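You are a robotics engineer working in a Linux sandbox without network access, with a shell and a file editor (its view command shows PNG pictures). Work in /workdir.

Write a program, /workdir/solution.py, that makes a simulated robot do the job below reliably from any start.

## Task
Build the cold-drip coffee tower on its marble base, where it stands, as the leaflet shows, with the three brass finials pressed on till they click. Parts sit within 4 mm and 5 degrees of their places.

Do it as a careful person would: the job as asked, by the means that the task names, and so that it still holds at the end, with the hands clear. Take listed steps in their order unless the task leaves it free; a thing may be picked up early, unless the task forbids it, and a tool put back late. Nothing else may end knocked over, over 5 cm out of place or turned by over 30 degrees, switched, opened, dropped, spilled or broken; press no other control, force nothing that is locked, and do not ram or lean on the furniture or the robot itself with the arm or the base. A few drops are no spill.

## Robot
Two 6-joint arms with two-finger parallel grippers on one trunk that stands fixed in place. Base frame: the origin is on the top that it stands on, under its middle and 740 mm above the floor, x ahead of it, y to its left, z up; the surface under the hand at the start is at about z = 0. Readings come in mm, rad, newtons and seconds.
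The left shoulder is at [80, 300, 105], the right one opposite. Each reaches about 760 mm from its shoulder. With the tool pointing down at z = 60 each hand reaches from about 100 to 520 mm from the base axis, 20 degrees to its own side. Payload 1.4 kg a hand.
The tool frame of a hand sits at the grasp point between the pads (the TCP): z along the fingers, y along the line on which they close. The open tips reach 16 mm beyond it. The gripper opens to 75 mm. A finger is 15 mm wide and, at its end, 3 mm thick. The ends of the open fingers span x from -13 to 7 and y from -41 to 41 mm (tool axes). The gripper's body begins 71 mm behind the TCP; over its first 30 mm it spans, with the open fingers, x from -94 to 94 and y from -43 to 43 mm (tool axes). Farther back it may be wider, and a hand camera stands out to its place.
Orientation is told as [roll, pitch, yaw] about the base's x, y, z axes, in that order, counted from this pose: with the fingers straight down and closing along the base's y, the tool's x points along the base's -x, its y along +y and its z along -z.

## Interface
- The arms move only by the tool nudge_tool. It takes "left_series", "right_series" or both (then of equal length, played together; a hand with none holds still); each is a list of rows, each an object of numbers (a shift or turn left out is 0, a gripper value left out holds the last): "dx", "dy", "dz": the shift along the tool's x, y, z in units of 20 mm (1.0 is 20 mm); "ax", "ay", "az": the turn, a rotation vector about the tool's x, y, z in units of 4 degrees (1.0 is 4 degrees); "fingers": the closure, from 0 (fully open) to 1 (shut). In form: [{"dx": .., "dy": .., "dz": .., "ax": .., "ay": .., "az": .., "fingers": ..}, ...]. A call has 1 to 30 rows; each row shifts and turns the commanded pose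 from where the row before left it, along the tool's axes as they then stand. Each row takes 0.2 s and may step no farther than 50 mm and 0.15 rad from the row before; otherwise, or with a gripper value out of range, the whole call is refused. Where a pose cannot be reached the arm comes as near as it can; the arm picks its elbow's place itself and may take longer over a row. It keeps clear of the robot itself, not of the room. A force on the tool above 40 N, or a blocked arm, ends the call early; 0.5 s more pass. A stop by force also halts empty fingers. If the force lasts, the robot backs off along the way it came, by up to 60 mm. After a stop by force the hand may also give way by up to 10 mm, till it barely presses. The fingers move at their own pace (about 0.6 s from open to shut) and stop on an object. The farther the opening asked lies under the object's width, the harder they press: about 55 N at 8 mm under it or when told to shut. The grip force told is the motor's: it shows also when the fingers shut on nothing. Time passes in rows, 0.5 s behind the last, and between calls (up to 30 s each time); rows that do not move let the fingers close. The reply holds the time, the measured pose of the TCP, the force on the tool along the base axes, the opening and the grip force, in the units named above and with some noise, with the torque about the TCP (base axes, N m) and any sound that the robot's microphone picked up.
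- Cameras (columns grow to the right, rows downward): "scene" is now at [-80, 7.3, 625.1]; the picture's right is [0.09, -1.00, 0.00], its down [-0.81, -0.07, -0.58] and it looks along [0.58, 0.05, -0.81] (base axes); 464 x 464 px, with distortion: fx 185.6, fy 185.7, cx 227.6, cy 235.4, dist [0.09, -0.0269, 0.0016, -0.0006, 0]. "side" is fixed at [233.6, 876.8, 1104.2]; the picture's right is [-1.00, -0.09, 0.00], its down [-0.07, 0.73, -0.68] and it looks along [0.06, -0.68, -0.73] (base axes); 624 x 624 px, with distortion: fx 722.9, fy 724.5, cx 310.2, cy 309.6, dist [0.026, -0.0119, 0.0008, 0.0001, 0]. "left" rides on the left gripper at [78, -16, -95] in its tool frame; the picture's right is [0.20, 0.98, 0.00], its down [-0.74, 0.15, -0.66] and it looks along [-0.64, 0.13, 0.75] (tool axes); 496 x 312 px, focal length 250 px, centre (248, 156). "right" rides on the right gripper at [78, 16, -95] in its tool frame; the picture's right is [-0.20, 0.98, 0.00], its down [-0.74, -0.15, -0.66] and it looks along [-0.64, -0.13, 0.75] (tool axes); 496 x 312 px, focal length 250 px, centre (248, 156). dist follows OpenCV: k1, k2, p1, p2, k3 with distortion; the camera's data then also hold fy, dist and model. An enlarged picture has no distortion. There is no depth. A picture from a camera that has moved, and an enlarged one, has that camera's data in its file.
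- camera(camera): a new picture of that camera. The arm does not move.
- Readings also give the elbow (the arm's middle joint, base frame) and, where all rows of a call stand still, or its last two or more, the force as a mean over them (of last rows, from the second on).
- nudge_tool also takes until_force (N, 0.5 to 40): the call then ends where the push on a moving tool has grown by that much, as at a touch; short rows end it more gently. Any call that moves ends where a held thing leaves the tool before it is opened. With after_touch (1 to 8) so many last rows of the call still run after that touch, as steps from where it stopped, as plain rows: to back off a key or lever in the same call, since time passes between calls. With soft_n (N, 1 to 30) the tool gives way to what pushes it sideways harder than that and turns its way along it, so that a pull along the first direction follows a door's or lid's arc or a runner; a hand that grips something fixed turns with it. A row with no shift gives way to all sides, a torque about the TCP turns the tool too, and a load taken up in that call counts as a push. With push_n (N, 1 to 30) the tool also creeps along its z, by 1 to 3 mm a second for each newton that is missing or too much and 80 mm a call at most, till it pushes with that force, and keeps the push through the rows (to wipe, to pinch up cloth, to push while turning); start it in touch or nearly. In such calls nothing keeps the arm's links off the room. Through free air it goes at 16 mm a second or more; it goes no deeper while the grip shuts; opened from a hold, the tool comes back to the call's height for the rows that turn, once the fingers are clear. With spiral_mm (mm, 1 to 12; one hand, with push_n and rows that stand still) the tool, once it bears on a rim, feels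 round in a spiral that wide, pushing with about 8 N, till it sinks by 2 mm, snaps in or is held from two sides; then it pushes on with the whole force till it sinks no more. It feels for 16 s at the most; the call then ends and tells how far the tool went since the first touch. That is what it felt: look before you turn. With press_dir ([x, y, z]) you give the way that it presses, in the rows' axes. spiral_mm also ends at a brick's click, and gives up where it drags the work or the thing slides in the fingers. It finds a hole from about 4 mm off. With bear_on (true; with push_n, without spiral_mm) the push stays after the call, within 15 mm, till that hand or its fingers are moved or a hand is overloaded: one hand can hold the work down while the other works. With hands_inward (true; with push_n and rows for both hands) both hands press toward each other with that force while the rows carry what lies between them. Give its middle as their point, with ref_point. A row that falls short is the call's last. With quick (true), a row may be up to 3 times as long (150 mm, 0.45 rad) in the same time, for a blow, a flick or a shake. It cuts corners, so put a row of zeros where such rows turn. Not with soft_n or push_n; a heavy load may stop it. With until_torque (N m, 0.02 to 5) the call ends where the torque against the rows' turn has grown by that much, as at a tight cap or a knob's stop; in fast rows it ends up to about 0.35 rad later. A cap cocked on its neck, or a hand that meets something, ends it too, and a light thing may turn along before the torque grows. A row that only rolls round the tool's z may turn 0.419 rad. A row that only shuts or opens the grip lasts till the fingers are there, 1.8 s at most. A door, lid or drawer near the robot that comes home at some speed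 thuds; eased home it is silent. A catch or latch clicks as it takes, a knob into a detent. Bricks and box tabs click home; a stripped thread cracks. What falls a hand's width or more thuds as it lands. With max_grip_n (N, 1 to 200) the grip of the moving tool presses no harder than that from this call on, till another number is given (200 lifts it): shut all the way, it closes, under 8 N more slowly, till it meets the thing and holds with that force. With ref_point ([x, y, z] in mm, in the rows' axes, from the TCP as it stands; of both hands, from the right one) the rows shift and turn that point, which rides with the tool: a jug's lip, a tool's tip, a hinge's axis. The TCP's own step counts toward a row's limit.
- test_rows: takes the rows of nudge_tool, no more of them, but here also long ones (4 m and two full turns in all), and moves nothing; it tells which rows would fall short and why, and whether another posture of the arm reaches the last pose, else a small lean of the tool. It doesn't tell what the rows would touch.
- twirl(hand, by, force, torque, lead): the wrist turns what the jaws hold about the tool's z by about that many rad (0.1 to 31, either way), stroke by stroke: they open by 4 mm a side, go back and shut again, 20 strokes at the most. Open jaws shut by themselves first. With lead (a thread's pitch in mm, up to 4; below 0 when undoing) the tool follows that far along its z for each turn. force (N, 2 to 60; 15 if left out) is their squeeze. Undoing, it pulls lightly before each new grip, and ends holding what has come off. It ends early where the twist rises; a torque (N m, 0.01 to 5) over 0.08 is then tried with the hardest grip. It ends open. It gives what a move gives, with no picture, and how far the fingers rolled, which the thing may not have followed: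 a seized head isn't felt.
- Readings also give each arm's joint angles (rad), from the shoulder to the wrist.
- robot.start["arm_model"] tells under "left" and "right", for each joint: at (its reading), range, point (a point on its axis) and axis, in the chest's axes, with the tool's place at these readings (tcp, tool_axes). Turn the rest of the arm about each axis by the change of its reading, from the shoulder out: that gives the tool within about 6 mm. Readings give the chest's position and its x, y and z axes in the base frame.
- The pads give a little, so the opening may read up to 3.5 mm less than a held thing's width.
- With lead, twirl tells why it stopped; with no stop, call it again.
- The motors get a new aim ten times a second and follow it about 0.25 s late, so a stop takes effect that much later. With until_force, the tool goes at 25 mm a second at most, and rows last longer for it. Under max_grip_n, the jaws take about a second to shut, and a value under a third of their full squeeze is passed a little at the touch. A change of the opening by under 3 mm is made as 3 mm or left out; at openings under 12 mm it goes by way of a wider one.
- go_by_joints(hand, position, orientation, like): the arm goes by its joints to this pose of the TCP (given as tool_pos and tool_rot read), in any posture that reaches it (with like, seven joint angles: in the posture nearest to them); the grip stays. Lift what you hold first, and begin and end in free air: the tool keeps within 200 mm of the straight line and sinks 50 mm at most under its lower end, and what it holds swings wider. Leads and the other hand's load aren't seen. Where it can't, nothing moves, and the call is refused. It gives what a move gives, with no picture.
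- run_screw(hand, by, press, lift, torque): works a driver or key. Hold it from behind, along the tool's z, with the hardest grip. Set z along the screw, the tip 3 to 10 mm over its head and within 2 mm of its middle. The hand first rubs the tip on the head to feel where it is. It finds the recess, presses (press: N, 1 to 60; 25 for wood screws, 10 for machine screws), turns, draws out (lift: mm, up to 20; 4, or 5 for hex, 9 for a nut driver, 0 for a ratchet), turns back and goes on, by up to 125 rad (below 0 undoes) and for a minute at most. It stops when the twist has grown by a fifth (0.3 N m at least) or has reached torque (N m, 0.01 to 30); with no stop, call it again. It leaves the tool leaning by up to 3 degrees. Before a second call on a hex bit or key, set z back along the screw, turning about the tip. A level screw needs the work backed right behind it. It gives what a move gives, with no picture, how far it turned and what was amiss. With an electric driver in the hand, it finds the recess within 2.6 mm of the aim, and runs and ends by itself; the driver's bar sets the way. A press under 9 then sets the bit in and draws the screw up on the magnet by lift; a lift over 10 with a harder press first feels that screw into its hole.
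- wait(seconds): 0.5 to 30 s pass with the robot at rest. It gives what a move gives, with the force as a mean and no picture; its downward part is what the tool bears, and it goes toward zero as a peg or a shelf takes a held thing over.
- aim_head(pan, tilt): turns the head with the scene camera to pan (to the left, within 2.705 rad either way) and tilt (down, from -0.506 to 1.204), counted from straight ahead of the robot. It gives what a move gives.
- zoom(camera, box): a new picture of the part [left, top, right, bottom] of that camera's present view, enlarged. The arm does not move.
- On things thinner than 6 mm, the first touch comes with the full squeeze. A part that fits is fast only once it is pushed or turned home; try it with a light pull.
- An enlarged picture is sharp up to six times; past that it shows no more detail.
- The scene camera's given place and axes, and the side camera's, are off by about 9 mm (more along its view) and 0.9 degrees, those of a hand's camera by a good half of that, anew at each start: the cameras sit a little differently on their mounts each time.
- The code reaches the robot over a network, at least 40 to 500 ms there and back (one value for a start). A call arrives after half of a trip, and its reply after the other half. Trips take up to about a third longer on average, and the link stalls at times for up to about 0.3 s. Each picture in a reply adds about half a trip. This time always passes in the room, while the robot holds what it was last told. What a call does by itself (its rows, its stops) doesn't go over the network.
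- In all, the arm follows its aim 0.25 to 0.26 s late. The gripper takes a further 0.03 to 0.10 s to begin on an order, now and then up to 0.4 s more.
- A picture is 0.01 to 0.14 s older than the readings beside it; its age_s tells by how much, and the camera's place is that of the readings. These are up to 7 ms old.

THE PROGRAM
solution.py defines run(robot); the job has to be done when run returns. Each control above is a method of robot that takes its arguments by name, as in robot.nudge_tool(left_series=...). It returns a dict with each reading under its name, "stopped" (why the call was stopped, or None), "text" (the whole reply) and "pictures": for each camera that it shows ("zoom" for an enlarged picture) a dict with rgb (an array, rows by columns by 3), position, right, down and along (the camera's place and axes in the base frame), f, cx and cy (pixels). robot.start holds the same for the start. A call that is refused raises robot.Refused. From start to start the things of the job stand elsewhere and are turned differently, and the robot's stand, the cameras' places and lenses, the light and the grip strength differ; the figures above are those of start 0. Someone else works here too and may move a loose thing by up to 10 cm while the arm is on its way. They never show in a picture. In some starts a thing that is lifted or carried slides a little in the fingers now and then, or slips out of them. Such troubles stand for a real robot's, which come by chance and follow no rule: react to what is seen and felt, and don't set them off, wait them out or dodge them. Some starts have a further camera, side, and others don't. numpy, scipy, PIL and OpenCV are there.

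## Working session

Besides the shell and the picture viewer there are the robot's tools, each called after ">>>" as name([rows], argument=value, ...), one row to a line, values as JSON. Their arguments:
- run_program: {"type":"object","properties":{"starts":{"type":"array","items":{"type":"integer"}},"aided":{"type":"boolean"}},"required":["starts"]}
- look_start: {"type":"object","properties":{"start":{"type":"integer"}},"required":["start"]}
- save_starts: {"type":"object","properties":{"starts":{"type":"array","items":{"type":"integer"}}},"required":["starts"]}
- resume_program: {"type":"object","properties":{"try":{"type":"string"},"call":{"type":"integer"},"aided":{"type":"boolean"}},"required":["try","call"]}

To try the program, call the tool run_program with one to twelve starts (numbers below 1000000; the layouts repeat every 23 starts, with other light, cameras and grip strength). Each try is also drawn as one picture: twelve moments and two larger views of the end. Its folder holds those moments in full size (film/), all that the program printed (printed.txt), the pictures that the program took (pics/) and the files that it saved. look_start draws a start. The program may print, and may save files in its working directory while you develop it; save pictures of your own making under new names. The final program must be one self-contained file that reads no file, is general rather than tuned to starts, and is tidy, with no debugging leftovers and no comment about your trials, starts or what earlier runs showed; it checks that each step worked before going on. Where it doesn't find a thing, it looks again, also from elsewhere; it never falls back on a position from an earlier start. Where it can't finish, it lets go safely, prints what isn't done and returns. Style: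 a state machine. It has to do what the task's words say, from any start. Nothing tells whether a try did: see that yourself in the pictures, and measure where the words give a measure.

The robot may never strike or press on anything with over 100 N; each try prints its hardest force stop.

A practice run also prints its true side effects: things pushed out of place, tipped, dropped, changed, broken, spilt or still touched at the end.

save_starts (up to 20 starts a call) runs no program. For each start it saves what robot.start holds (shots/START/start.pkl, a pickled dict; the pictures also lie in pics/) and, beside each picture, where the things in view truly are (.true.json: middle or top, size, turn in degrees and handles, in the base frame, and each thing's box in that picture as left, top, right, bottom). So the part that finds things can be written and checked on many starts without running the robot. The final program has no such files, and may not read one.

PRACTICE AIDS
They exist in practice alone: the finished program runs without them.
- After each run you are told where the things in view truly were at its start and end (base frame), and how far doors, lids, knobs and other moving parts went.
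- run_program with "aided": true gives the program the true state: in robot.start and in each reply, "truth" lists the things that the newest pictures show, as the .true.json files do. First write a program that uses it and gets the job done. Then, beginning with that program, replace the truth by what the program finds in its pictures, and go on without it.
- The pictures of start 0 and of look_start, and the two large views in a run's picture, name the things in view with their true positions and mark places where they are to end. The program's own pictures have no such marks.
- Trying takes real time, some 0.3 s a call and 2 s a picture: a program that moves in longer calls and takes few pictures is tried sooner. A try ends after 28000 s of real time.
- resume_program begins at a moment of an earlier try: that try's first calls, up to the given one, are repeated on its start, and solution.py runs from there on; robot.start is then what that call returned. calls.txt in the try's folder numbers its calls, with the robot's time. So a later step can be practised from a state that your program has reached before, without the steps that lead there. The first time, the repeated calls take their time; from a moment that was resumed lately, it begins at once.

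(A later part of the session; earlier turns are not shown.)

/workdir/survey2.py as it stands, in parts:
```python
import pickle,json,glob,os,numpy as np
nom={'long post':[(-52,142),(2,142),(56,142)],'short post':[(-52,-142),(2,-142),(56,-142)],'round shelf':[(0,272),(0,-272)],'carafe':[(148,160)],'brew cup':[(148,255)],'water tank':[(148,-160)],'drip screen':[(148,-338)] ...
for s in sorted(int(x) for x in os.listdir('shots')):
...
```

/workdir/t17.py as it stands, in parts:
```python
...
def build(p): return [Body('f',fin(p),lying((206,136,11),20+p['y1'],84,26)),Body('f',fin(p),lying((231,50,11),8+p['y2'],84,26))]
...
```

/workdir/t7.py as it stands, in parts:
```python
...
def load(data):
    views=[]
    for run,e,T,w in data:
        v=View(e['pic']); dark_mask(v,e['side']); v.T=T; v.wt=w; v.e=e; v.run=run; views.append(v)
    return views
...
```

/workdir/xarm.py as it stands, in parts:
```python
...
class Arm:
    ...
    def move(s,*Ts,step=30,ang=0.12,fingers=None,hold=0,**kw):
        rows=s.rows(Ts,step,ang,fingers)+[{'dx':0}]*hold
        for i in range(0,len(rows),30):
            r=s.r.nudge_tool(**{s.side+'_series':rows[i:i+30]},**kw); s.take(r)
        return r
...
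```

View /workdir/v/a.png

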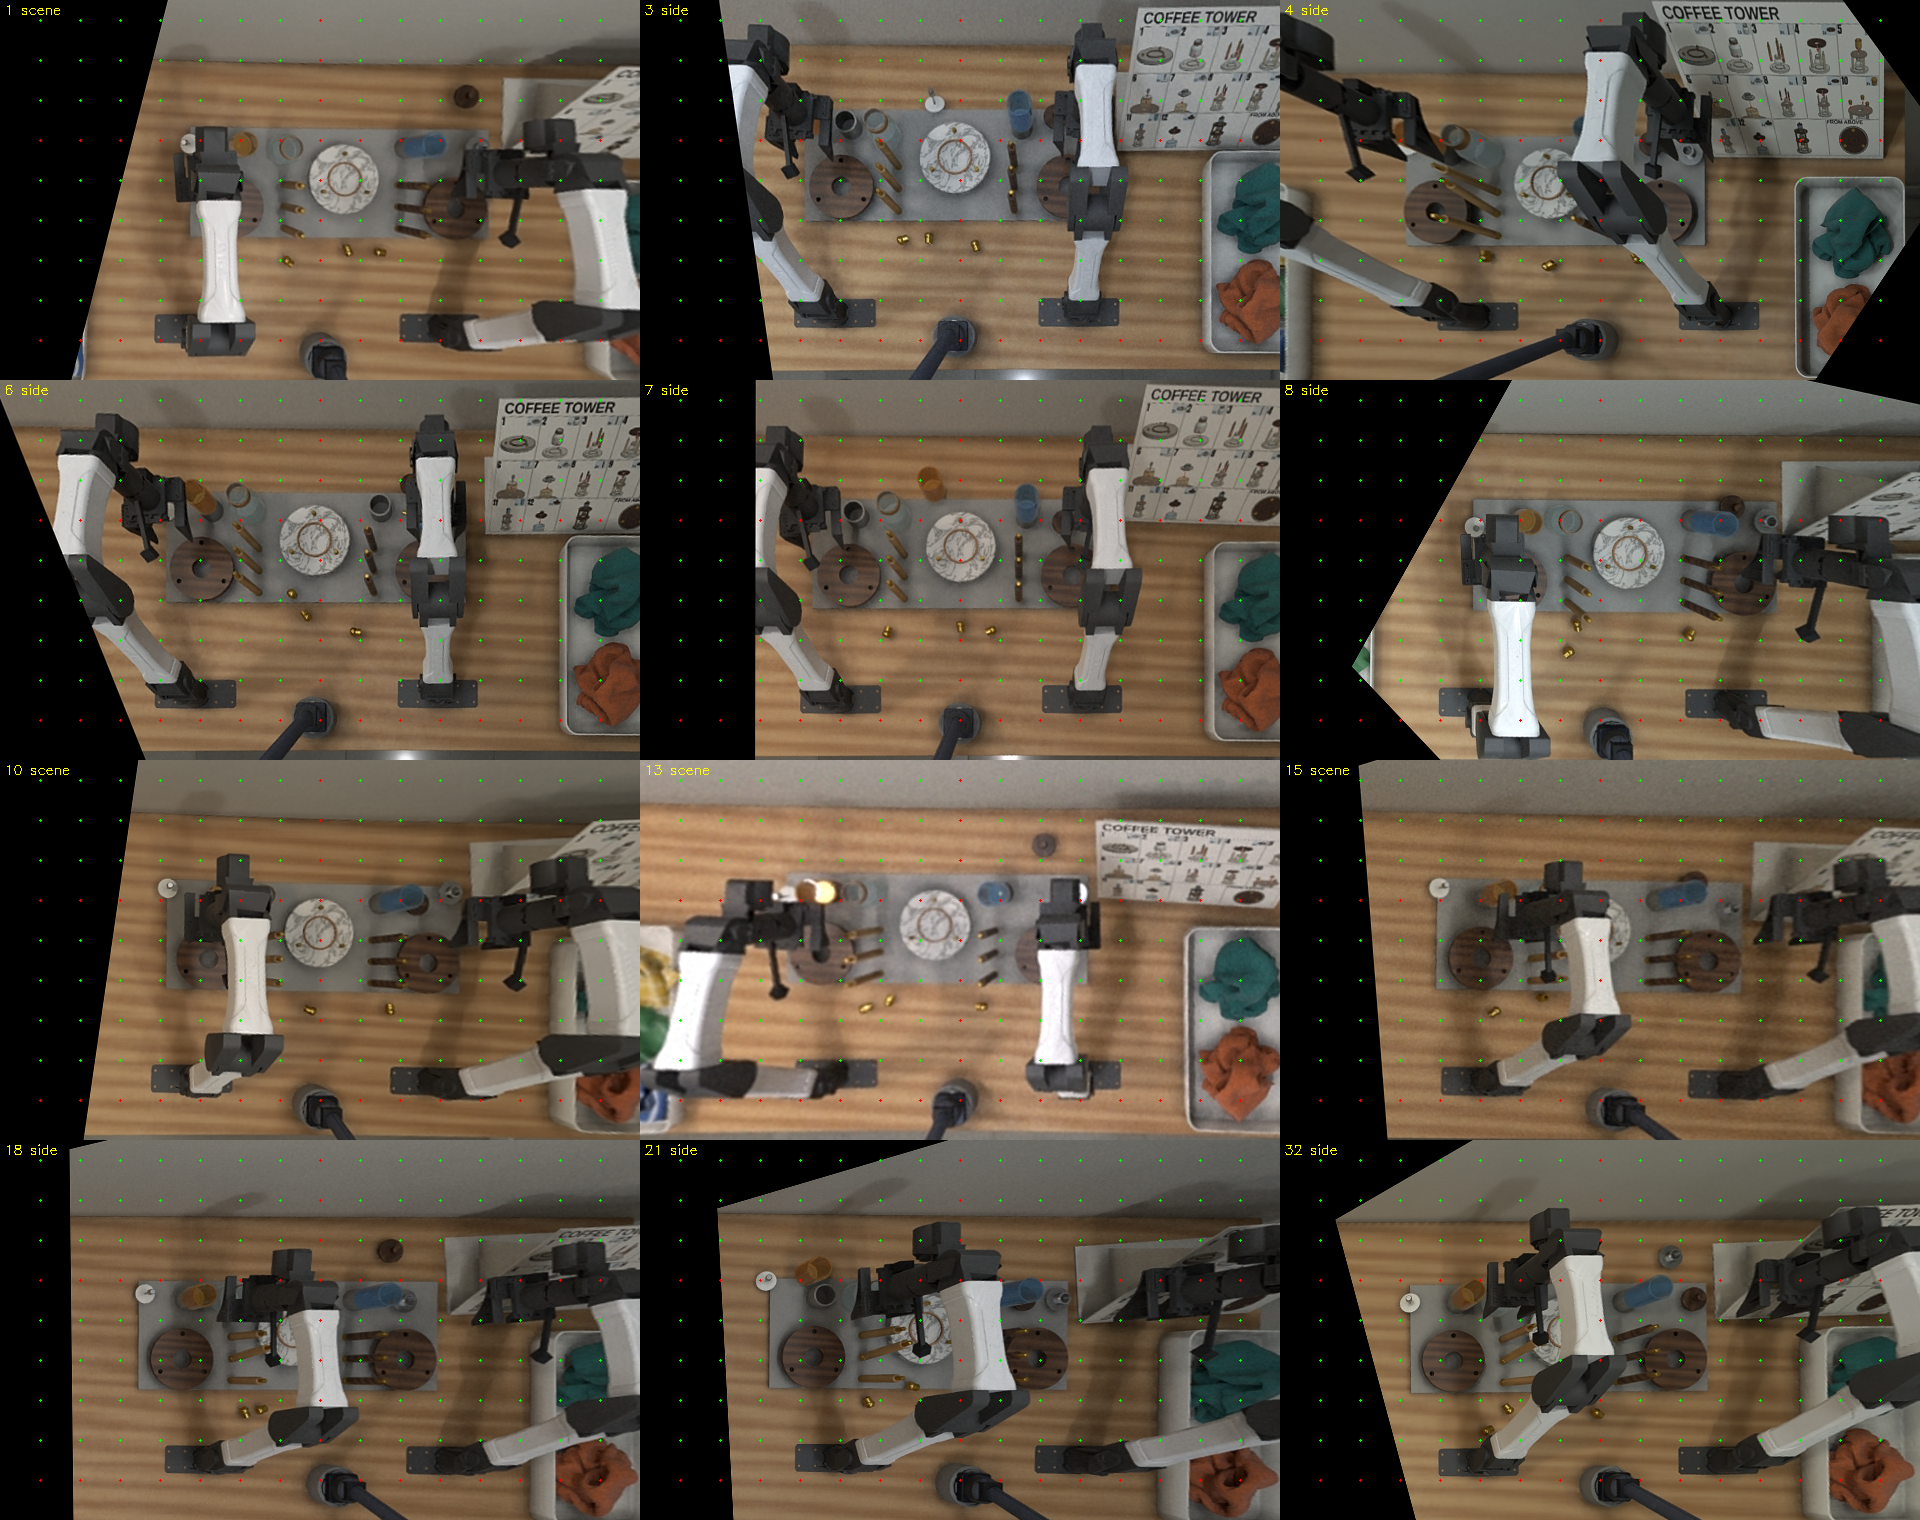

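```bash
mkdir -p /workdir/src /workdir/old && cd /workdir && mv t[0-9]*.py x[123].py old/ 2>/dev/null
cat > src/a_geometry.py <<'E'
"""Builds the cold-drip coffee tower on its marble base.

Every part is a solid of revolution, so one edge model serves to find it, to measure it and to keep clear of it.
A Kalman filter holds the places of the parts together with the errors of the arms and of their cameras; each
picture of the hand cameras corrects it. A state machine (class Job) takes the leaflet's steps one by one.
Lengths are in mm, angles in rad, forces in N; poses are 4 x 4 matrices in the base frame.
"""
import itertools
import math
from dataclasses import dataclass
from enum import Enum, auto

import cv2
import numpy as np
from scipy.linalg import block_diag
from scipy.ndimage import maximum_filter
from scipy.sparse.csgraph import dijkstra
from scipy.spatial.transform import Rotation

# ---------------------------------------------------------------------------------------------------- geometry

DEG = math.pi / 180
UP = np.array([0.0, 0.0, 1.0])
LEVEL = np.eye(3)
DOWNWARD = np.diag([-1.0, 1.0, -1.0])


def norm(v):
    return np.linalg.norm(v, axis=-1)


def unit(v):
    v = np.asarray(v, float)
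    return v / np.maximum(norm(v), 1e-12)[..., None]


def angle_between(a, b):
    return np.arccos(np.clip(np.sum(unit(a) * unit(b), -1), -1, 1))


def grid(*axes):
    """All combinations of the given values, as one flat array for each axis."""
    return [a.ravel() for a in np.meshgrid(*axes, indexing='ij')]


def turn(axis, angle):
    """Rotation matrices about the x, y or z axis (0, 1, 2)."""
    angle = np.asarray(angle, float)
    R = np.zeros(angle.shape + (3, 3))
    i, j = (axis + 1) % 3, (axis + 2) % 3
    R[..., axis, axis] = 1
    R[..., i, i] = R[..., j, j] = np.cos(angle)
    R[..., j, i] = np.sin(angle)
    R[..., i, j] = -np.sin(angle)
    return R


def rotation(vector):
    return Rotation.from_rotvec(np.array(vector, float)).as_matrix()


def alignment(a, b):
    """The smallest rotation that takes the direction a to the direction b."""
    return rotation(unit(np.cross(a, b) + [1e-9, 0, 0]) * angle_between(a, b)[..., None])


def pose(position=(0, 0, 0), R=LEVEL):
    position = np.asarray(position, float)
    T = np.zeros(np.broadcast_shapes(position.shape[:-1], R.shape[:-2]) + (4, 4))
    T[..., :3, :3], T[..., :3, 3], T[..., 3, 3] = R, position, 1
    return T


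def inverse(T):
    R = T[..., :3, :3].swapaxes(-1, -2)
    return pose(-(R @ T[..., :3, 3:])[..., 0], R)


def apply(T, points):
    return points @ T[..., :3, :3].swapaxes(-1, -2) + T[..., None, :3, 3]


def along(T, height):
    """The point at this height on the z axis of a pose."""
    return T[..., :3, 3] + height * T[..., :3, 2]


def shifted(T, shift):
    return pose(T[..., :3, 3] + shift, T[..., :3, :3])


def twist(T, x):
    """A pose shifted by x[:3] and turned by x[3:] about its own origin."""
    return pose(T[..., :3, 3] + x[..., :3], rotation(x[..., 3:6]) @ T[..., :3, :3])


def between(A, B):
    """The twist that takes the pose A to the pose B."""
    turned = Rotation.from_matrix(B[..., :3, :3] @ A[..., :3, :3].swapaxes(-1, -2)).as_rotvec()
    return np.concatenate([B[..., :3, 3] - A[..., :3, 3], turned], -1)


def motion(points, origin):
    """How points move with a twist about the origin: n x 3 x 6."""
    arm = np.cross(LEVEL, (points - origin)[:, None, :]).swapaxes(1, 2)
    return np.concatenate([np.broadcast_to(LEVEL, arm.shape), arm], 2)


def transfer(origin, point):
    """The matrix that restates a twist about the origin as a twist about the point."""
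    return np.vstack([motion(point[None], origin)[0], np.eye(6)[3:]])


def spread(shift, tilt, rise=None, spin=None):
    """The covariance of a twist; rise and spin are its parts along and about z."""
    rise = shift if rise is None else rise
    spin = tilt if spin is None else spin
    return np.diag(np.square([shift, shift, rise, tilt, tilt, spin]))


E
cat > src/b_shapes.py <<'E'
# ------------------------------------------------------------------------------------------------------ shapes

class Lathe:
    """A solid of revolution. Its profile (radius, height) runs from the foot outward, up and back in.

    marks are corners of the profile that show as a line though they are blunt, faint ones show no line;
    a clear solid hides nothing.
    """

    def __init__(self, profile, at=(0, 0), marks=(), faint=(), clear=False):
        self.profile = p = np.array(profile, float)
        self.at, self.marks, self.faint, self.clear = np.array([*at, 0.0]), marks, faint, clear
        steps = np.diff(p, axis=0)
        self.length = norm(steps)
        self.normal = n = steps[:, ::-1] * [1, -1] / self.length[:, None]
        mitre = (n[:-1] + n[1:]) / np.maximum(1 + np.sum(n[:-1] * n[1:], 1), 0.5)[:, None]
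        self.core = p - 0.25 * np.vstack([n[:1], mitre, n[-1:]])
        self.core[p[:, 0] == 0, 0] = 0
        self.centre = self.at + UP * (p[:, 1].min() + p[:, 1].max()) / 2
        self.reach = math.hypot(p[:, 0].max(), np.ptp(p[:, 1]) / 2)

    def edges(self, eye, pitch):
        """Points on the lines that show from the eye, pitch rad apart; rows hold a point and its tangent."""
        gap = pitch * max(norm(eye - self.centre), 60)
        rows = [self.flanks(eye - self.at, i, gap) for i in range(len(self.length))]
        rows += [self.circle(eye - self.at, i, gap) for i in range(1, len(self.length))]
        return np.vstack(rows) + np.r_[self.at, 0, 0, 0]

    def flanks(self, eye, i, gap):
        (r0, z0), (r1, z1), (outward, upward) = self.profile[i], self.profile[i + 1], self.normal[i]
        count = round(self.length[i] / gap)
        grazing = (outward * r0 + upward * (z0 - eye[2])) / (outward * norm(eye[:2]) + 1e-9)
        if outward < 0.05 or abs(grazing) >= 1 or not count:
            return np.zeros((0, 6))
        side, s = grid([1, -1], (np.arange(count) + 0.5) / count)
        a = math.atan2(eye[1], eye[0]) + side * math.acos(grazing)
        radial = np.c_[np.cos(a), np.sin(a), 0 * a]
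        run = (r1 - r0) * radial + (z1 - z0) * UP
        return np.c_[r0 * radial + z0 * UP + s[:, None] * run, unit(run)]

    def circle(self, eye, i, gap):
        (r, z), before, after = self.profile[i], self.normal[i - 1], self.normal[i]
        if r == 0 or i in self.faint:
            return np.zeros((0, 6))
        count = max(8, int(2 * math.pi * r / gap))
        a = (np.arange(count) + 0.5) * 2 * math.pi / count
        facing = [n[0] * (norm(eye[:2]) * np.cos(a) - r) + n[1] * (eye[2] - z) > 0 for n in (before, after)]
        convex = before[0] * after[1] - before[1] * after[0] > 1e-3
        sharp = before @ after < 0.55 or i in self.marks
        shows = (facing[0] != facing[1]) & convex | (facing[0] & facing[1] | self.clear) & sharp
        a = a[shows] + math.atan2(eye[1], eye[0])
        return np.c_[r * np.cos(a), r * np.sin(a), 0 * a + z, -np.sin(a), np.cos(a), 0 * a]

    def hides(self, eye, points):
        """Which of the points lie behind the solid."""
        rays, centre = points - eye, self.centre - eye
        nearest = np.clip(rays @ centre / np.sum(rays * rays, 1), 0, 1)
        hidden = norm(rays * nearest[:, None] - centre) < self.reach
        if self.clear or not hidden.any():
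            return np.zeros(len(points), bool)
        (ex, ey, ez), (dx, dy, dz) = eye - self.at, rays[hidden].T[:, :, None]
        (r0, z0), (widen, rise) = self.core[:-1].T, np.diff(self.core, axis=0).T
        with np.errstate(invalid='ignore', divide='ignore'):
            r, dr = r0 + widen / rise * (ez - z0), widen / rise * dz
            a, b, c = dx * dx + dy * dy - dr * dr, ex * dx + ey * dy - r * dr, ex * ex + ey * ey - r * r
            t = (np.multiply.outer([1, -1], np.sqrt(b * b - a * c)) - b) / a
            cone = ((t > 0) & (t < 1) & (np.abs((ez + t * dz - z0) / rise - 0.5) <= 0.5)).any(0)
            t = (z0 + rise / 2 - ez) / dz
            disc = (t > 0) & (t < 1) & (np.abs((np.hypot(ex + t * dx, ey + t * dy) - r0) / widen - 0.5) <= 0.5)
        hidden[hidden] = np.where(np.abs(rise) < 0.3, disc, cone).any(1)
        return hidden


class Wire:
    """A chain of straight edges."""

    def __init__(self, corners):
        self.corners = np.array(corners, float)

    def edges(self, eye, pitch):
        rows = []
        for a, b in zip(self.corners[:-1], self.corners[1:]):
            count = max(1, int(norm(b - a) / (pitch * norm((a + b) / 2 - eye))))
            s = (np.arange(count) + 0.5) / count
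            rows.append(np.c_[a + s[:, None] * (b - a), np.tile(unit(b - a), (count, 1))])
        return np.vstack(rows)

    @staticmethod
    def hides(eye, points):
        return np.zeros(len(points), bool)


@dataclass(eq=False)
class Kind:
    """A kind of thing, in its own frame: z runs up its axis from the foot.

    shape is what the cameras see; tubes (inner radius, outer radius, bottom, top, x, y) are the room that it takes.
    """
    name: str
    shape: list
    tubes: list = ()

    def __post_init__(self):
        self.tubes = np.array([(*tube, 0, 0)[:6] for tube in self.tubes], float).reshape(-1, 6)
        self.height = self.tubes[:, 3].max(initial=0)
        self.radius = self.tubes[:, 1].max(initial=0)

    def edges(self, eye, pitch):
        return np.vstack([piece.edges(eye, pitch) for piece in self.shape])

    def hides(self, eye, points):
        return np.any([piece.hides(eye, points) for piece in self.shape], 0)

    def spheres(self):
        """Spheres (x, y, z, radius) that trace the thing's outside."""
        rows = []
        for inner, outer, bottom, top, x, y in self.tubes:
            size = min(outer, (top - bottom) / 2, 10)
            for ring in np.arange(outer - size, inner - size, -22).clip(0):
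                count = 1 + int(2 * math.pi * ring / 17)
                a, z = grid(np.arange(count) * 2 * math.pi / count,
                            np.linspace(bottom + size, top - size, 1 + math.ceil((top - bottom - 2 * size) / 16)))
                rows.append(np.c_[x + ring * np.cos(a), y + ring * np.sin(a), z, 0 * z + size])
        return np.vstack(rows)


PINS = [(62 * math.cos(a), 62 * math.sin(a)) for a in (0, 120 * DEG, 240 * DEG)]
MAT_TOP = 8
BASE_TOP = 20
SHELF_TOP = 10
PIN_LENGTH = 21
STEP = 32


def post(name, shoulder):
    top = shoulder + PIN_LENGTH
    profile = [(0, 0), (8.4, 0), (9.1, 0.7), (9.1, 14), (9.3, 14.2), (9.3, shoulder), (4.75, shoulder),
               (4.75, top - 1.2), (3.55, top), (0, top)]
    return Kind(name, [Lathe(profile, marks=(3,), faint=(4,))], [(0, 9.3, 0, shoulder), (0, 4.75, shoulder, top)])


def vessel(name, top):
    wall = [(25, STEP), (28, STEP), (28, top), (25, top), (25, top - 3)]
    return Kind(name, [Lathe(wall, clear=True)], [(25, 28, STEP, top), (0, 21, 0, STEP)])


BASE = Kind('marble base',
            [Lathe([(0, 0), (85, 0), (85, 18), (83, 20), (0, 20)], marks=(2,)),
             Lathe([(36.5, 20), (41.5, 20), (41.5, 22.5), (36.5, 22.5), (36.5, 20.01)])]
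            + [Lathe([(0, 20), (4.75, 20), (4.75, 29.8), (3.55, 31), (0, 31)], at=pin) for pin in PINS],
            [(0, 85, 0, 20)] + [(0, 4.75, 20, 31, *pin) for pin in PINS])
MAT = Kind('mat', [Wire([(-155, -372, 0), (-155, 372, 0), (115, 372, 0), (115, -372, 0), (-155, -372, 0)])],
           [(0, 27, 0, 37, 78, 255), (0, 27, 0, 37, 78, -160), (30, 55, 0, 12, -70, 272), (30, 55, 0, 12, -70, -272)])
CARAFE = Kind('carafe',
              [Lathe([(0, 0), (35.5, 0), (35.5, 50.5), (24.2, 69), (24.2, 92), (22, 92), (22, 89)], clear=True),
               Lathe([(24.2, 72.3), (26.3, 72.3), (26.3, 85.7), (24.2, 85.7), (24.2, 72.31)])],
              [(0, 36, 0, 54), (0, 31, 54, 64), (0, 26.3, 64, 92)])
LONG_POST = post('long post', 120)
SHORT_POST = post('short post', 105)
SHELF = Kind('shelf',
             [Lathe([(22, 0), (76, 0), (76, 10), (22, 10), (22, 0.01)])]
             + [Lathe([(6.4, 10), (5.4, 10), (5.4, 9)], at=pin, clear=True) for pin in PINS],
             [(22, 76, 0, 10)])
CUP = vessel('brew cup', 90)
TANK = vessel('water tank', 109)
FILTER = Kind('filter disc',
              [Lathe([(0, 0), (23.5, 0), (23.5, 3.5), (2.4, 3.5), (2.4, 31), (7, 31), (7, 46), (5, 48), (0, 48)])],
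              [(0, 23.5, 0, 4), (0, 2.4, 4, 31), (0, 7, 31, 48)])
SCREEN = Kind('drip screen',
              [Lathe([(0, 0), (23.5, 0), (23.5, 5), (29.5, 5), (29.5, 8), (15, 8), (15, 21), (14, 22), (11, 22),
                      (11, 8), (0, 8)], faint=(9,))],
              [(0, 29.5, 0, 8), (0, 15, 8, 22)])
LID = Kind('lid',
           [Lathe([(0, 0), (23.5, 0), (23.5, 7), (29.5, 7), (29.5, 13.5), (28, 15), (5.5, 15), (5.5, 20), (8, 20),
                   (9.5, 21.5), (9.5, 31.5), (8, 33), (0, 33)], marks=(5, 11))],
           [(0, 29.5, 0, 15), (0, 9.5, 15, 33)])
FINIAL = Kind('finial',
              [Lathe([(0, 11), (5.25, 11), (5.25, 0), (8.7, 0), (9.5, 0.8), (9.5, 11.5), (11.05, 15.5), (10.7, 21.5),
                      (7.4, 25.3), (0, 26.5)], marks=(4, 5), faint=(1,))],
              [(0, 9.5, 0, 12), (0, 11, 12, 26.5)])


E
cat > src/c_arm.py <<'E'
# -------------------------------------------------------------------------------------------------------- arms

SHOULDER_OUT, SHOULDER_UP, UPPER_ARM, FOREARM, FOREARM_BEND, WRIST_LINK = 20, 105, 264, 252.24, 0.2402, 74
TOOL_OFFSET = np.array([44, 0, 166.3])
JOINT_LOW = np.array([-1.9, -1.536, 0.3, -1.536, -1.536, -2.059])
JOINT_HIGH = np.array([1.9, 2.059, 3.054, 1.536, 1.536, 2.059])
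FULL_OPENING = 75

FINGER_SPHERES = np.array([
    (5, 14, 2), (-5, 14, 2), (4.5, 8, 2.5), (-9, 8, 2.5), (4, 1, 3), (-5, 1, 3), (-14, 1, 3), (3, -8, 4), (-10, -8, 4),
    (-22, -8, 4), (2, -18, 6), (-14, -18, 6), (-29, -18, 6), (0, -31, 9), (-20, -31, 9), (-38, -31, 9), (-2, -46, 13),
    (-28, -46, 13), (-52, -46, 11), (-4, -61, 15), (-35, -61, 15), (-64, -61, 13), (-88, -63, 12)], float)
PALM_SPHERES = np.array([(x, y, -81, 14) for x in (-89, -68, -47, -26, -5) for y in (-32, -11, 11, 32)]
                        + [(-44, 0, z, 35) for z in (-112, -140, -170)], float)
FINGER_EDGE = np.array([(6.9, 27.2, -58), (7, 7.7, -10.5), (7, 2.95, 16), (7, 0.1, 16), (-6.1, 0.1, 16),
                        (-48.9, 2, -34.1)])
FINGER_PLANES = np.array([(1, 0, 0, 7.7), (0, 0, 1, 17), (0, 0, -1, 71), (-0.751, 0, 0.66, 17.5),
                          (-0.34, 0, 0.94, 22), (0, -1, -0.04, -0.2), (0, 1, 0.33, 9.5)])
PALM_PLANES = np.array([(1, 0, 0, 9), (-1, 0, 0, 104), (0, 1, 0, 47), (0, -1, 0, 47), (0, 0, 1, -52), (0, 0, -1, 92)])


def chain(q):
    """Shoulder, elbow, wrist, the wrist link's frame and the tool's pose, seen from the arm's foot."""
    swivel = turn(2, q[..., 0])

    def link(length, pitch):
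        return length * (np.sin(pitch)[..., None] * swivel[..., 0] + np.cos(pitch)[..., None] * UP)

    pitch = q[..., 1:4].sum(-1)
    shoulder = SHOULDER_OUT * swivel[..., 0] + SHOULDER_UP * UP
    elbow = shoulder + link(UPPER_ARM, q[..., 1])
    wrist = elbow + link(FOREARM, q[..., 1] + q[..., 2] - FOREARM_BEND)
    knuckle = pose(wrist + link(WRIST_LINK, pitch), swivel @ turn(1, pitch))
    return shoulder, elbow, wrist, knuckle, knuckle @ pose(R=turn(0, q[..., 4]) @ turn(2, q[..., 5])) @ pose(TOOL_OFFSET)


def unchain(T):
    """The joint angles for tool poses seen from the arm's foot; beyond reach the elbow is out of its range."""
    x, y, z = np.moveaxis(T[..., :3, 3] - T[..., :3, :3] @ TOOL_OFFSET, -1, 0)
    swivel = np.arctan2(y, x)
    R = turn(2, -swivel) @ T[..., :3, :3]
    pitch = (np.arctan2(R[..., 0, 2], R[..., 2, 2]) + math.pi / 2) % (2 * math.pi) - math.pi / 2
    out = np.hypot(x, y) - SHOULDER_OUT - WRIST_LINK * np.sin(pitch)
    up = z - SHOULDER_UP - WRIST_LINK * np.cos(pitch)
    fold = np.arccos(np.clip((out ** 2 + up ** 2 - UPPER_ARM ** 2 - FOREARM ** 2) / (2 * UPPER_ARM * FOREARM), -1, 1))
    lean = np.arctan2(out, up) - np.arctan2(FOREARM * np.sin(fold), UPPER_ARM + FOREARM * np.cos(fold))
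    return np.stack([swivel, lean, fold + FOREARM_BEND, pitch - lean - fold - FOREARM_BEND,
                     -np.arcsin(np.clip(R[..., 1, 2], -1, 1)), np.arctan2(R[..., 1, 0], R[..., 1, 1])], -1)


def slack(q):
    """How far joint angles keep from the nearest limit; an arm near full stretch counts as near a limit."""
    room = np.minimum(q - JOINT_LOW, JOINT_HIGH - q)
    return np.minimum(room.min(-1), 0.4 * (q[..., 2] - 0.45))


def weight_torques(q):
    """The torque (N m) of the arm's own weight about the shoulder, the elbow and the wrist's first two joints."""
    shoulder, elbow, wrist, knuckle, tool = chain(q)
    masses = [(1.2, (shoulder + elbow) / 2), (0.9, (elbow + wrist) / 2), (0.45, along(knuckle, -15)),
              (0.9, knuckle[..., :3, 3] + 54 * tool[..., :3, 2])]
    joints = [(shoulder, 1), (elbow, 1), (wrist, 1), (knuckle[..., :3, 3], 0)]
    return np.stack([sum(np.sum(np.cross(centre - pivot, -9.81e-3 * mass * UP) * knuckle[..., :3, axis], -1)
                         for mass, centre in masses[i:]) for i, (pivot, axis) in enumerate(joints)], -1)


def inside_hull(planes, eye, points):
    """Whether the lines from the eye to the points cut the convex solid with normal . x <= offset for all planes."""
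    room = planes[:, 3] - planes[:, :3] @ eye
    rate = (points - eye) @ planes[:, :3].T
    with np.errstate(divide='ignore', invalid='ignore'):
        t = room / rate
    return np.where(rate < 0, t, 0).max(1, initial=0) < np.where(rate >= 0, t, 1).min(1, initial=1)


class Arm:
    """One arm: its readings, and the errors that turn them into its true pose.

    The errors are the twist of its mount, the offsets of its joints, their give under the arm's weight and
    the play at the wrist, which changes with every move.
    """
    MOUNT, OFFSETS, GIVE, PLAY = slice(0, 6), slice(6, 12), slice(12, 16), slice(16, 22)
    USUAL_ERRORS = np.r_[0, 0, 0, 0, -0.8 * DEG, 0, np.zeros(6), np.array([0.05, 0.1, 0.2, 1]) * DEG, np.zeros(6)]
    ERROR_SIZES = np.r_[10, 4, 3, np.array([0.4, 0.5, 0.3, 0.5, 0.5, 0.5, 3, 3, 3, 0.05, 0.1, 0.25, 0.7]) * DEG,
                        0.6, 0.6, 0.6, np.full(3, 0.18 * DEG)]

    def __init__(self, side):
        self.side = side
        sign = 1 if side == 'left' else -1
        self.foot = pose((60, 300 * sign, 0))
        self.errors = self.USUAL_ERRORS.copy()
        axes = [(0.203 * sign, 0.9792, 0), (-0.7386, 0.1532 * sign, -0.6565), (-0.6428, 0.1332 * sign, 0.7543)]
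        self.camera_mount = pose((78, -16 * sign, -95), Rotation.from_matrix(np.transpose(axes)).as_matrix())
        stick = np.linspace((-10, 0, -121, 11), (62, -13 * sign, -110, 11), 5)
        self.bulk = np.vstack([PALM_SPHERES, stick, (81, -16 * sign, -105, 21)])
        self.q = self.reading = self.command = self.force = None
        self.opening = FULL_OPENING
        self.slots = self.camera = self.fingers = self.held = None

    def read(self, reply):
        turned = Rotation.from_euler('xyz', reply[f'{self.side}_tool_rot']).as_matrix()
        self.reading = pose(reply[f'{self.side}_tool_pos'], turned @ DOWNWARD)
        self.q = unchain(inverse(self.foot) @ self.reading)
        self.opening = reply[f'{self.side}_finger_gap']
        self.force = np.array(reply.get(f'{self.side}_mean force', reply[f'{self.side}_ft_force']), float)

    def nominal(self, q):
        return self.foot @ chain(q)[-1]

    def bends(self, q, errors):
        give = errors[..., self.GIVE] * weight_torques(q)
        return errors[..., self.OFFSETS] + np.pad(give, [(0, 0)] * (give.ndim - 1) + [(1, 1)])

    def frames(self, q, errors=None):
        """The arm's true mount and, seen from it, its chain at these readings."""
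        errors = self.errors if errors is None else errors
        return twist(self.foot, errors[..., self.MOUNT]), chain(q + self.bends(q, errors))

    def tool(self, q=None, errors=None):
        """The true pose of the tool at these readings."""
        errors = self.errors if errors is None else errors
        mount, links = self.frames(self.q if q is None else q, errors)
        return twist(mount @ links[-1] @ pose(-TOOL_OFFSET), errors[..., self.PLAY]) @ pose(TOOL_OFFSET)

    def joints(self, T):
        """The readings at which the tool truly has these poses."""
        T = twist(T @ pose(-TOOL_OFFSET), -self.errors[self.PLAY]) @ pose(TOOL_OFFSET)
        true = unchain(inverse(twist(self.foot, self.errors[self.MOUNT])) @ T)
        return true - self.bends(true - self.errors[self.OFFSETS], self.errors)

    def sensitivity(self):
        """The twist of the tool for each of the errors: 6 x 22."""
        nudges = np.diag(self.ERROR_SIZES * 1e-3)
        return between(self.tool(), self.tool(errors=self.errors + nudges)).T / (self.ERROR_SIZES * 1e-3)

    def hand_spheres(self, opening):
        """Spheres (x, y, z, radius) in the tool's frame that fill the hand and its camera."""
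        x, z, radius = FINGER_SPHERES.T
        y = opening / 2 + 0.03 * (16 - z) + radius
        return np.vstack([np.c_[x, y, z, radius], np.c_[x, -y, z, radius], self.bulk])

    def link_spheres(self, q):
        """Centres and radii of spheres that fill the wrist, the forearm and, the last six, the upper arm."""
        mount, (shoulder, elbow, wrist, knuckle, _) = self.frames(q)
        s = np.linspace(0, 1, 6)[:, None]
        links = [a[..., None, :] * (1 - s) + b[..., None, :] * s for a, b in ((wrist, elbow), (elbow, shoulder))]
        motors = apply(knuckle, np.array([(-62, 0, -14), (0, 0, -35)], float))
        return apply(mount, np.concatenate([motors] + links, -2)), np.r_[50, 42, np.full(6, 46), np.full(6, 40)]

    def hides(self, eye, points, own):
        """Which points the arm hides from the eye; own tells that the eye is the arm's own camera."""
        tool = self.tool()
        local_eye, local = apply(inverse(tool), eye[None])[0], apply(inverse(tool), points)
        hidden = inside_hull(PALM_PLANES, local_eye, local)
        for mirror in ([1, 1, 1], [1, -1, 1]):
            shift = [0, self.opening / 2, 0]
            hidden |= inside_hull(FINGER_PLANES, local_eye * mirror - shift, local * mirror - shift)
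        if not own:
            centres, radii = self.link_spheres(self.q)
            centres, radii = np.vstack([centres, apply(tool, self.bulk[:, :3])]) - eye, np.r_[radii, self.bulk[:, 3]]
            rays = points - eye
            nearest = np.clip(rays @ centres.T / np.sum(rays * rays, 1)[:, None], 0, 1)
            hidden |= (norm(nearest[..., None] * rays[:, None] - centres) < radii).any(1)
        return hidden


def finger_kind(opening):
    edge = FINGER_EDGE + [0, opening / 2, 0]
    return Kind('fingers', [Wire(edge), Wire(edge * [1, -1, 1])])


E
python3 - <<'E'
exec(open('/workdir/src/a_geometry.py').read()+open('/workdir/src/b_shapes.py').read()+open('/workdir/src/c_arm.py').read())
import pickle
st=pickle.load(open('/workdir/shots/0/start.pkl','rb'))
a=Arm('left'); a.read(st); print(a.q, st['left_joint angles'], st['arm_model']['left']['range'])
q=np.random.uniform(JOINT_LOW,JOINT_HIGH,(1000,6)); T=a.tool(q); q2=a.joints(T); print(np.percentile(np.abs(q-q2).max(1),[50,60,70,80,90]))
print(a.sensitivity().shape,[ (k.name,len(k.spheres())) for k in (CARAFE,LONG_POST,SHELF,CUP,TANK,FILTER,SCREEN,LID,FINIAL)])
# max height at tilt with any heading
for r in (377,446,476,512,560):
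    row=[]
    for t in (20,30,40,45,50,55,60,65,70,80,90):
        z,h=grid(np.arange(0,600,2.),np.arange(-90,91,10)*DEG)
        T=pose(np.c_[0*z+r,0*z,z],turn(2,h)@turn(1,-t*DEG)@DOWNWARD); ok=slack(unchain(T))>0
        row.append((int(z[ok].max()) if ok.any() else -1,int(z[ok&(h==0)].max()) if (ok&(h==0)).any() else -1))
    print(r,row)
E
```

```text
[-0.00723959  0.44020793  1.32106225  1.39830323  0.00216622 -0.00923811] [0.007, 0.44, 0.0, 1.323, 1.396, 1.569, 0.009] [[-2.58309, 3.01942], [-1.53589, 2.05949], [0.0, 0.0], [0.03491, 3.05433], [-1.53589, 1.53589], [0.03491, 3.10669], [-2.05949, 2.05949]]
[8.22612067e-05 9.87796649e-05 1.23795147e-04 3.14159265e+00
 3.14159265e+00]
(6, 22) [('carafe', 76), ('long post', 10), ('shelf', 56), ('brew cup', 38), ('water tank', 45), ('filter disc', 14), ('drip screen', 15), ('lid', 11), ('finial', 4)]
377 [(240, 240), (292, 292), (342, 342), (366, 366), (388, 388), (408, 408), (430, 430), (452, 452), (472, 472), (516, 516), (560, 560)]
446 [(198, 198), (256, 256), (304, 304), (328, 328), (352, 352), (376, 376), (400, 400), (424, 424), (446, 446), (494, 494), (538, 538)]
476 [(166, 166), (226, 226), (280, 280), (306, 306), (332, 332), (358, 358), (382, 382), (408, 408), (432, 432), (480, 480), (526, 526)]
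512 [(108, 108), (182, 182), (246, 246), (276, 276), (304, 304), (332, 332), (358, 358), (384, 384), (410, 410), (460, 460), (508, 508)]
560 [(-1, -1), (106, 106), (188, 188), (224, 224), (256, 256), (288, 288), (318, 318), (346, 346), (374, 374), (428, 428), (476, 476)]
```

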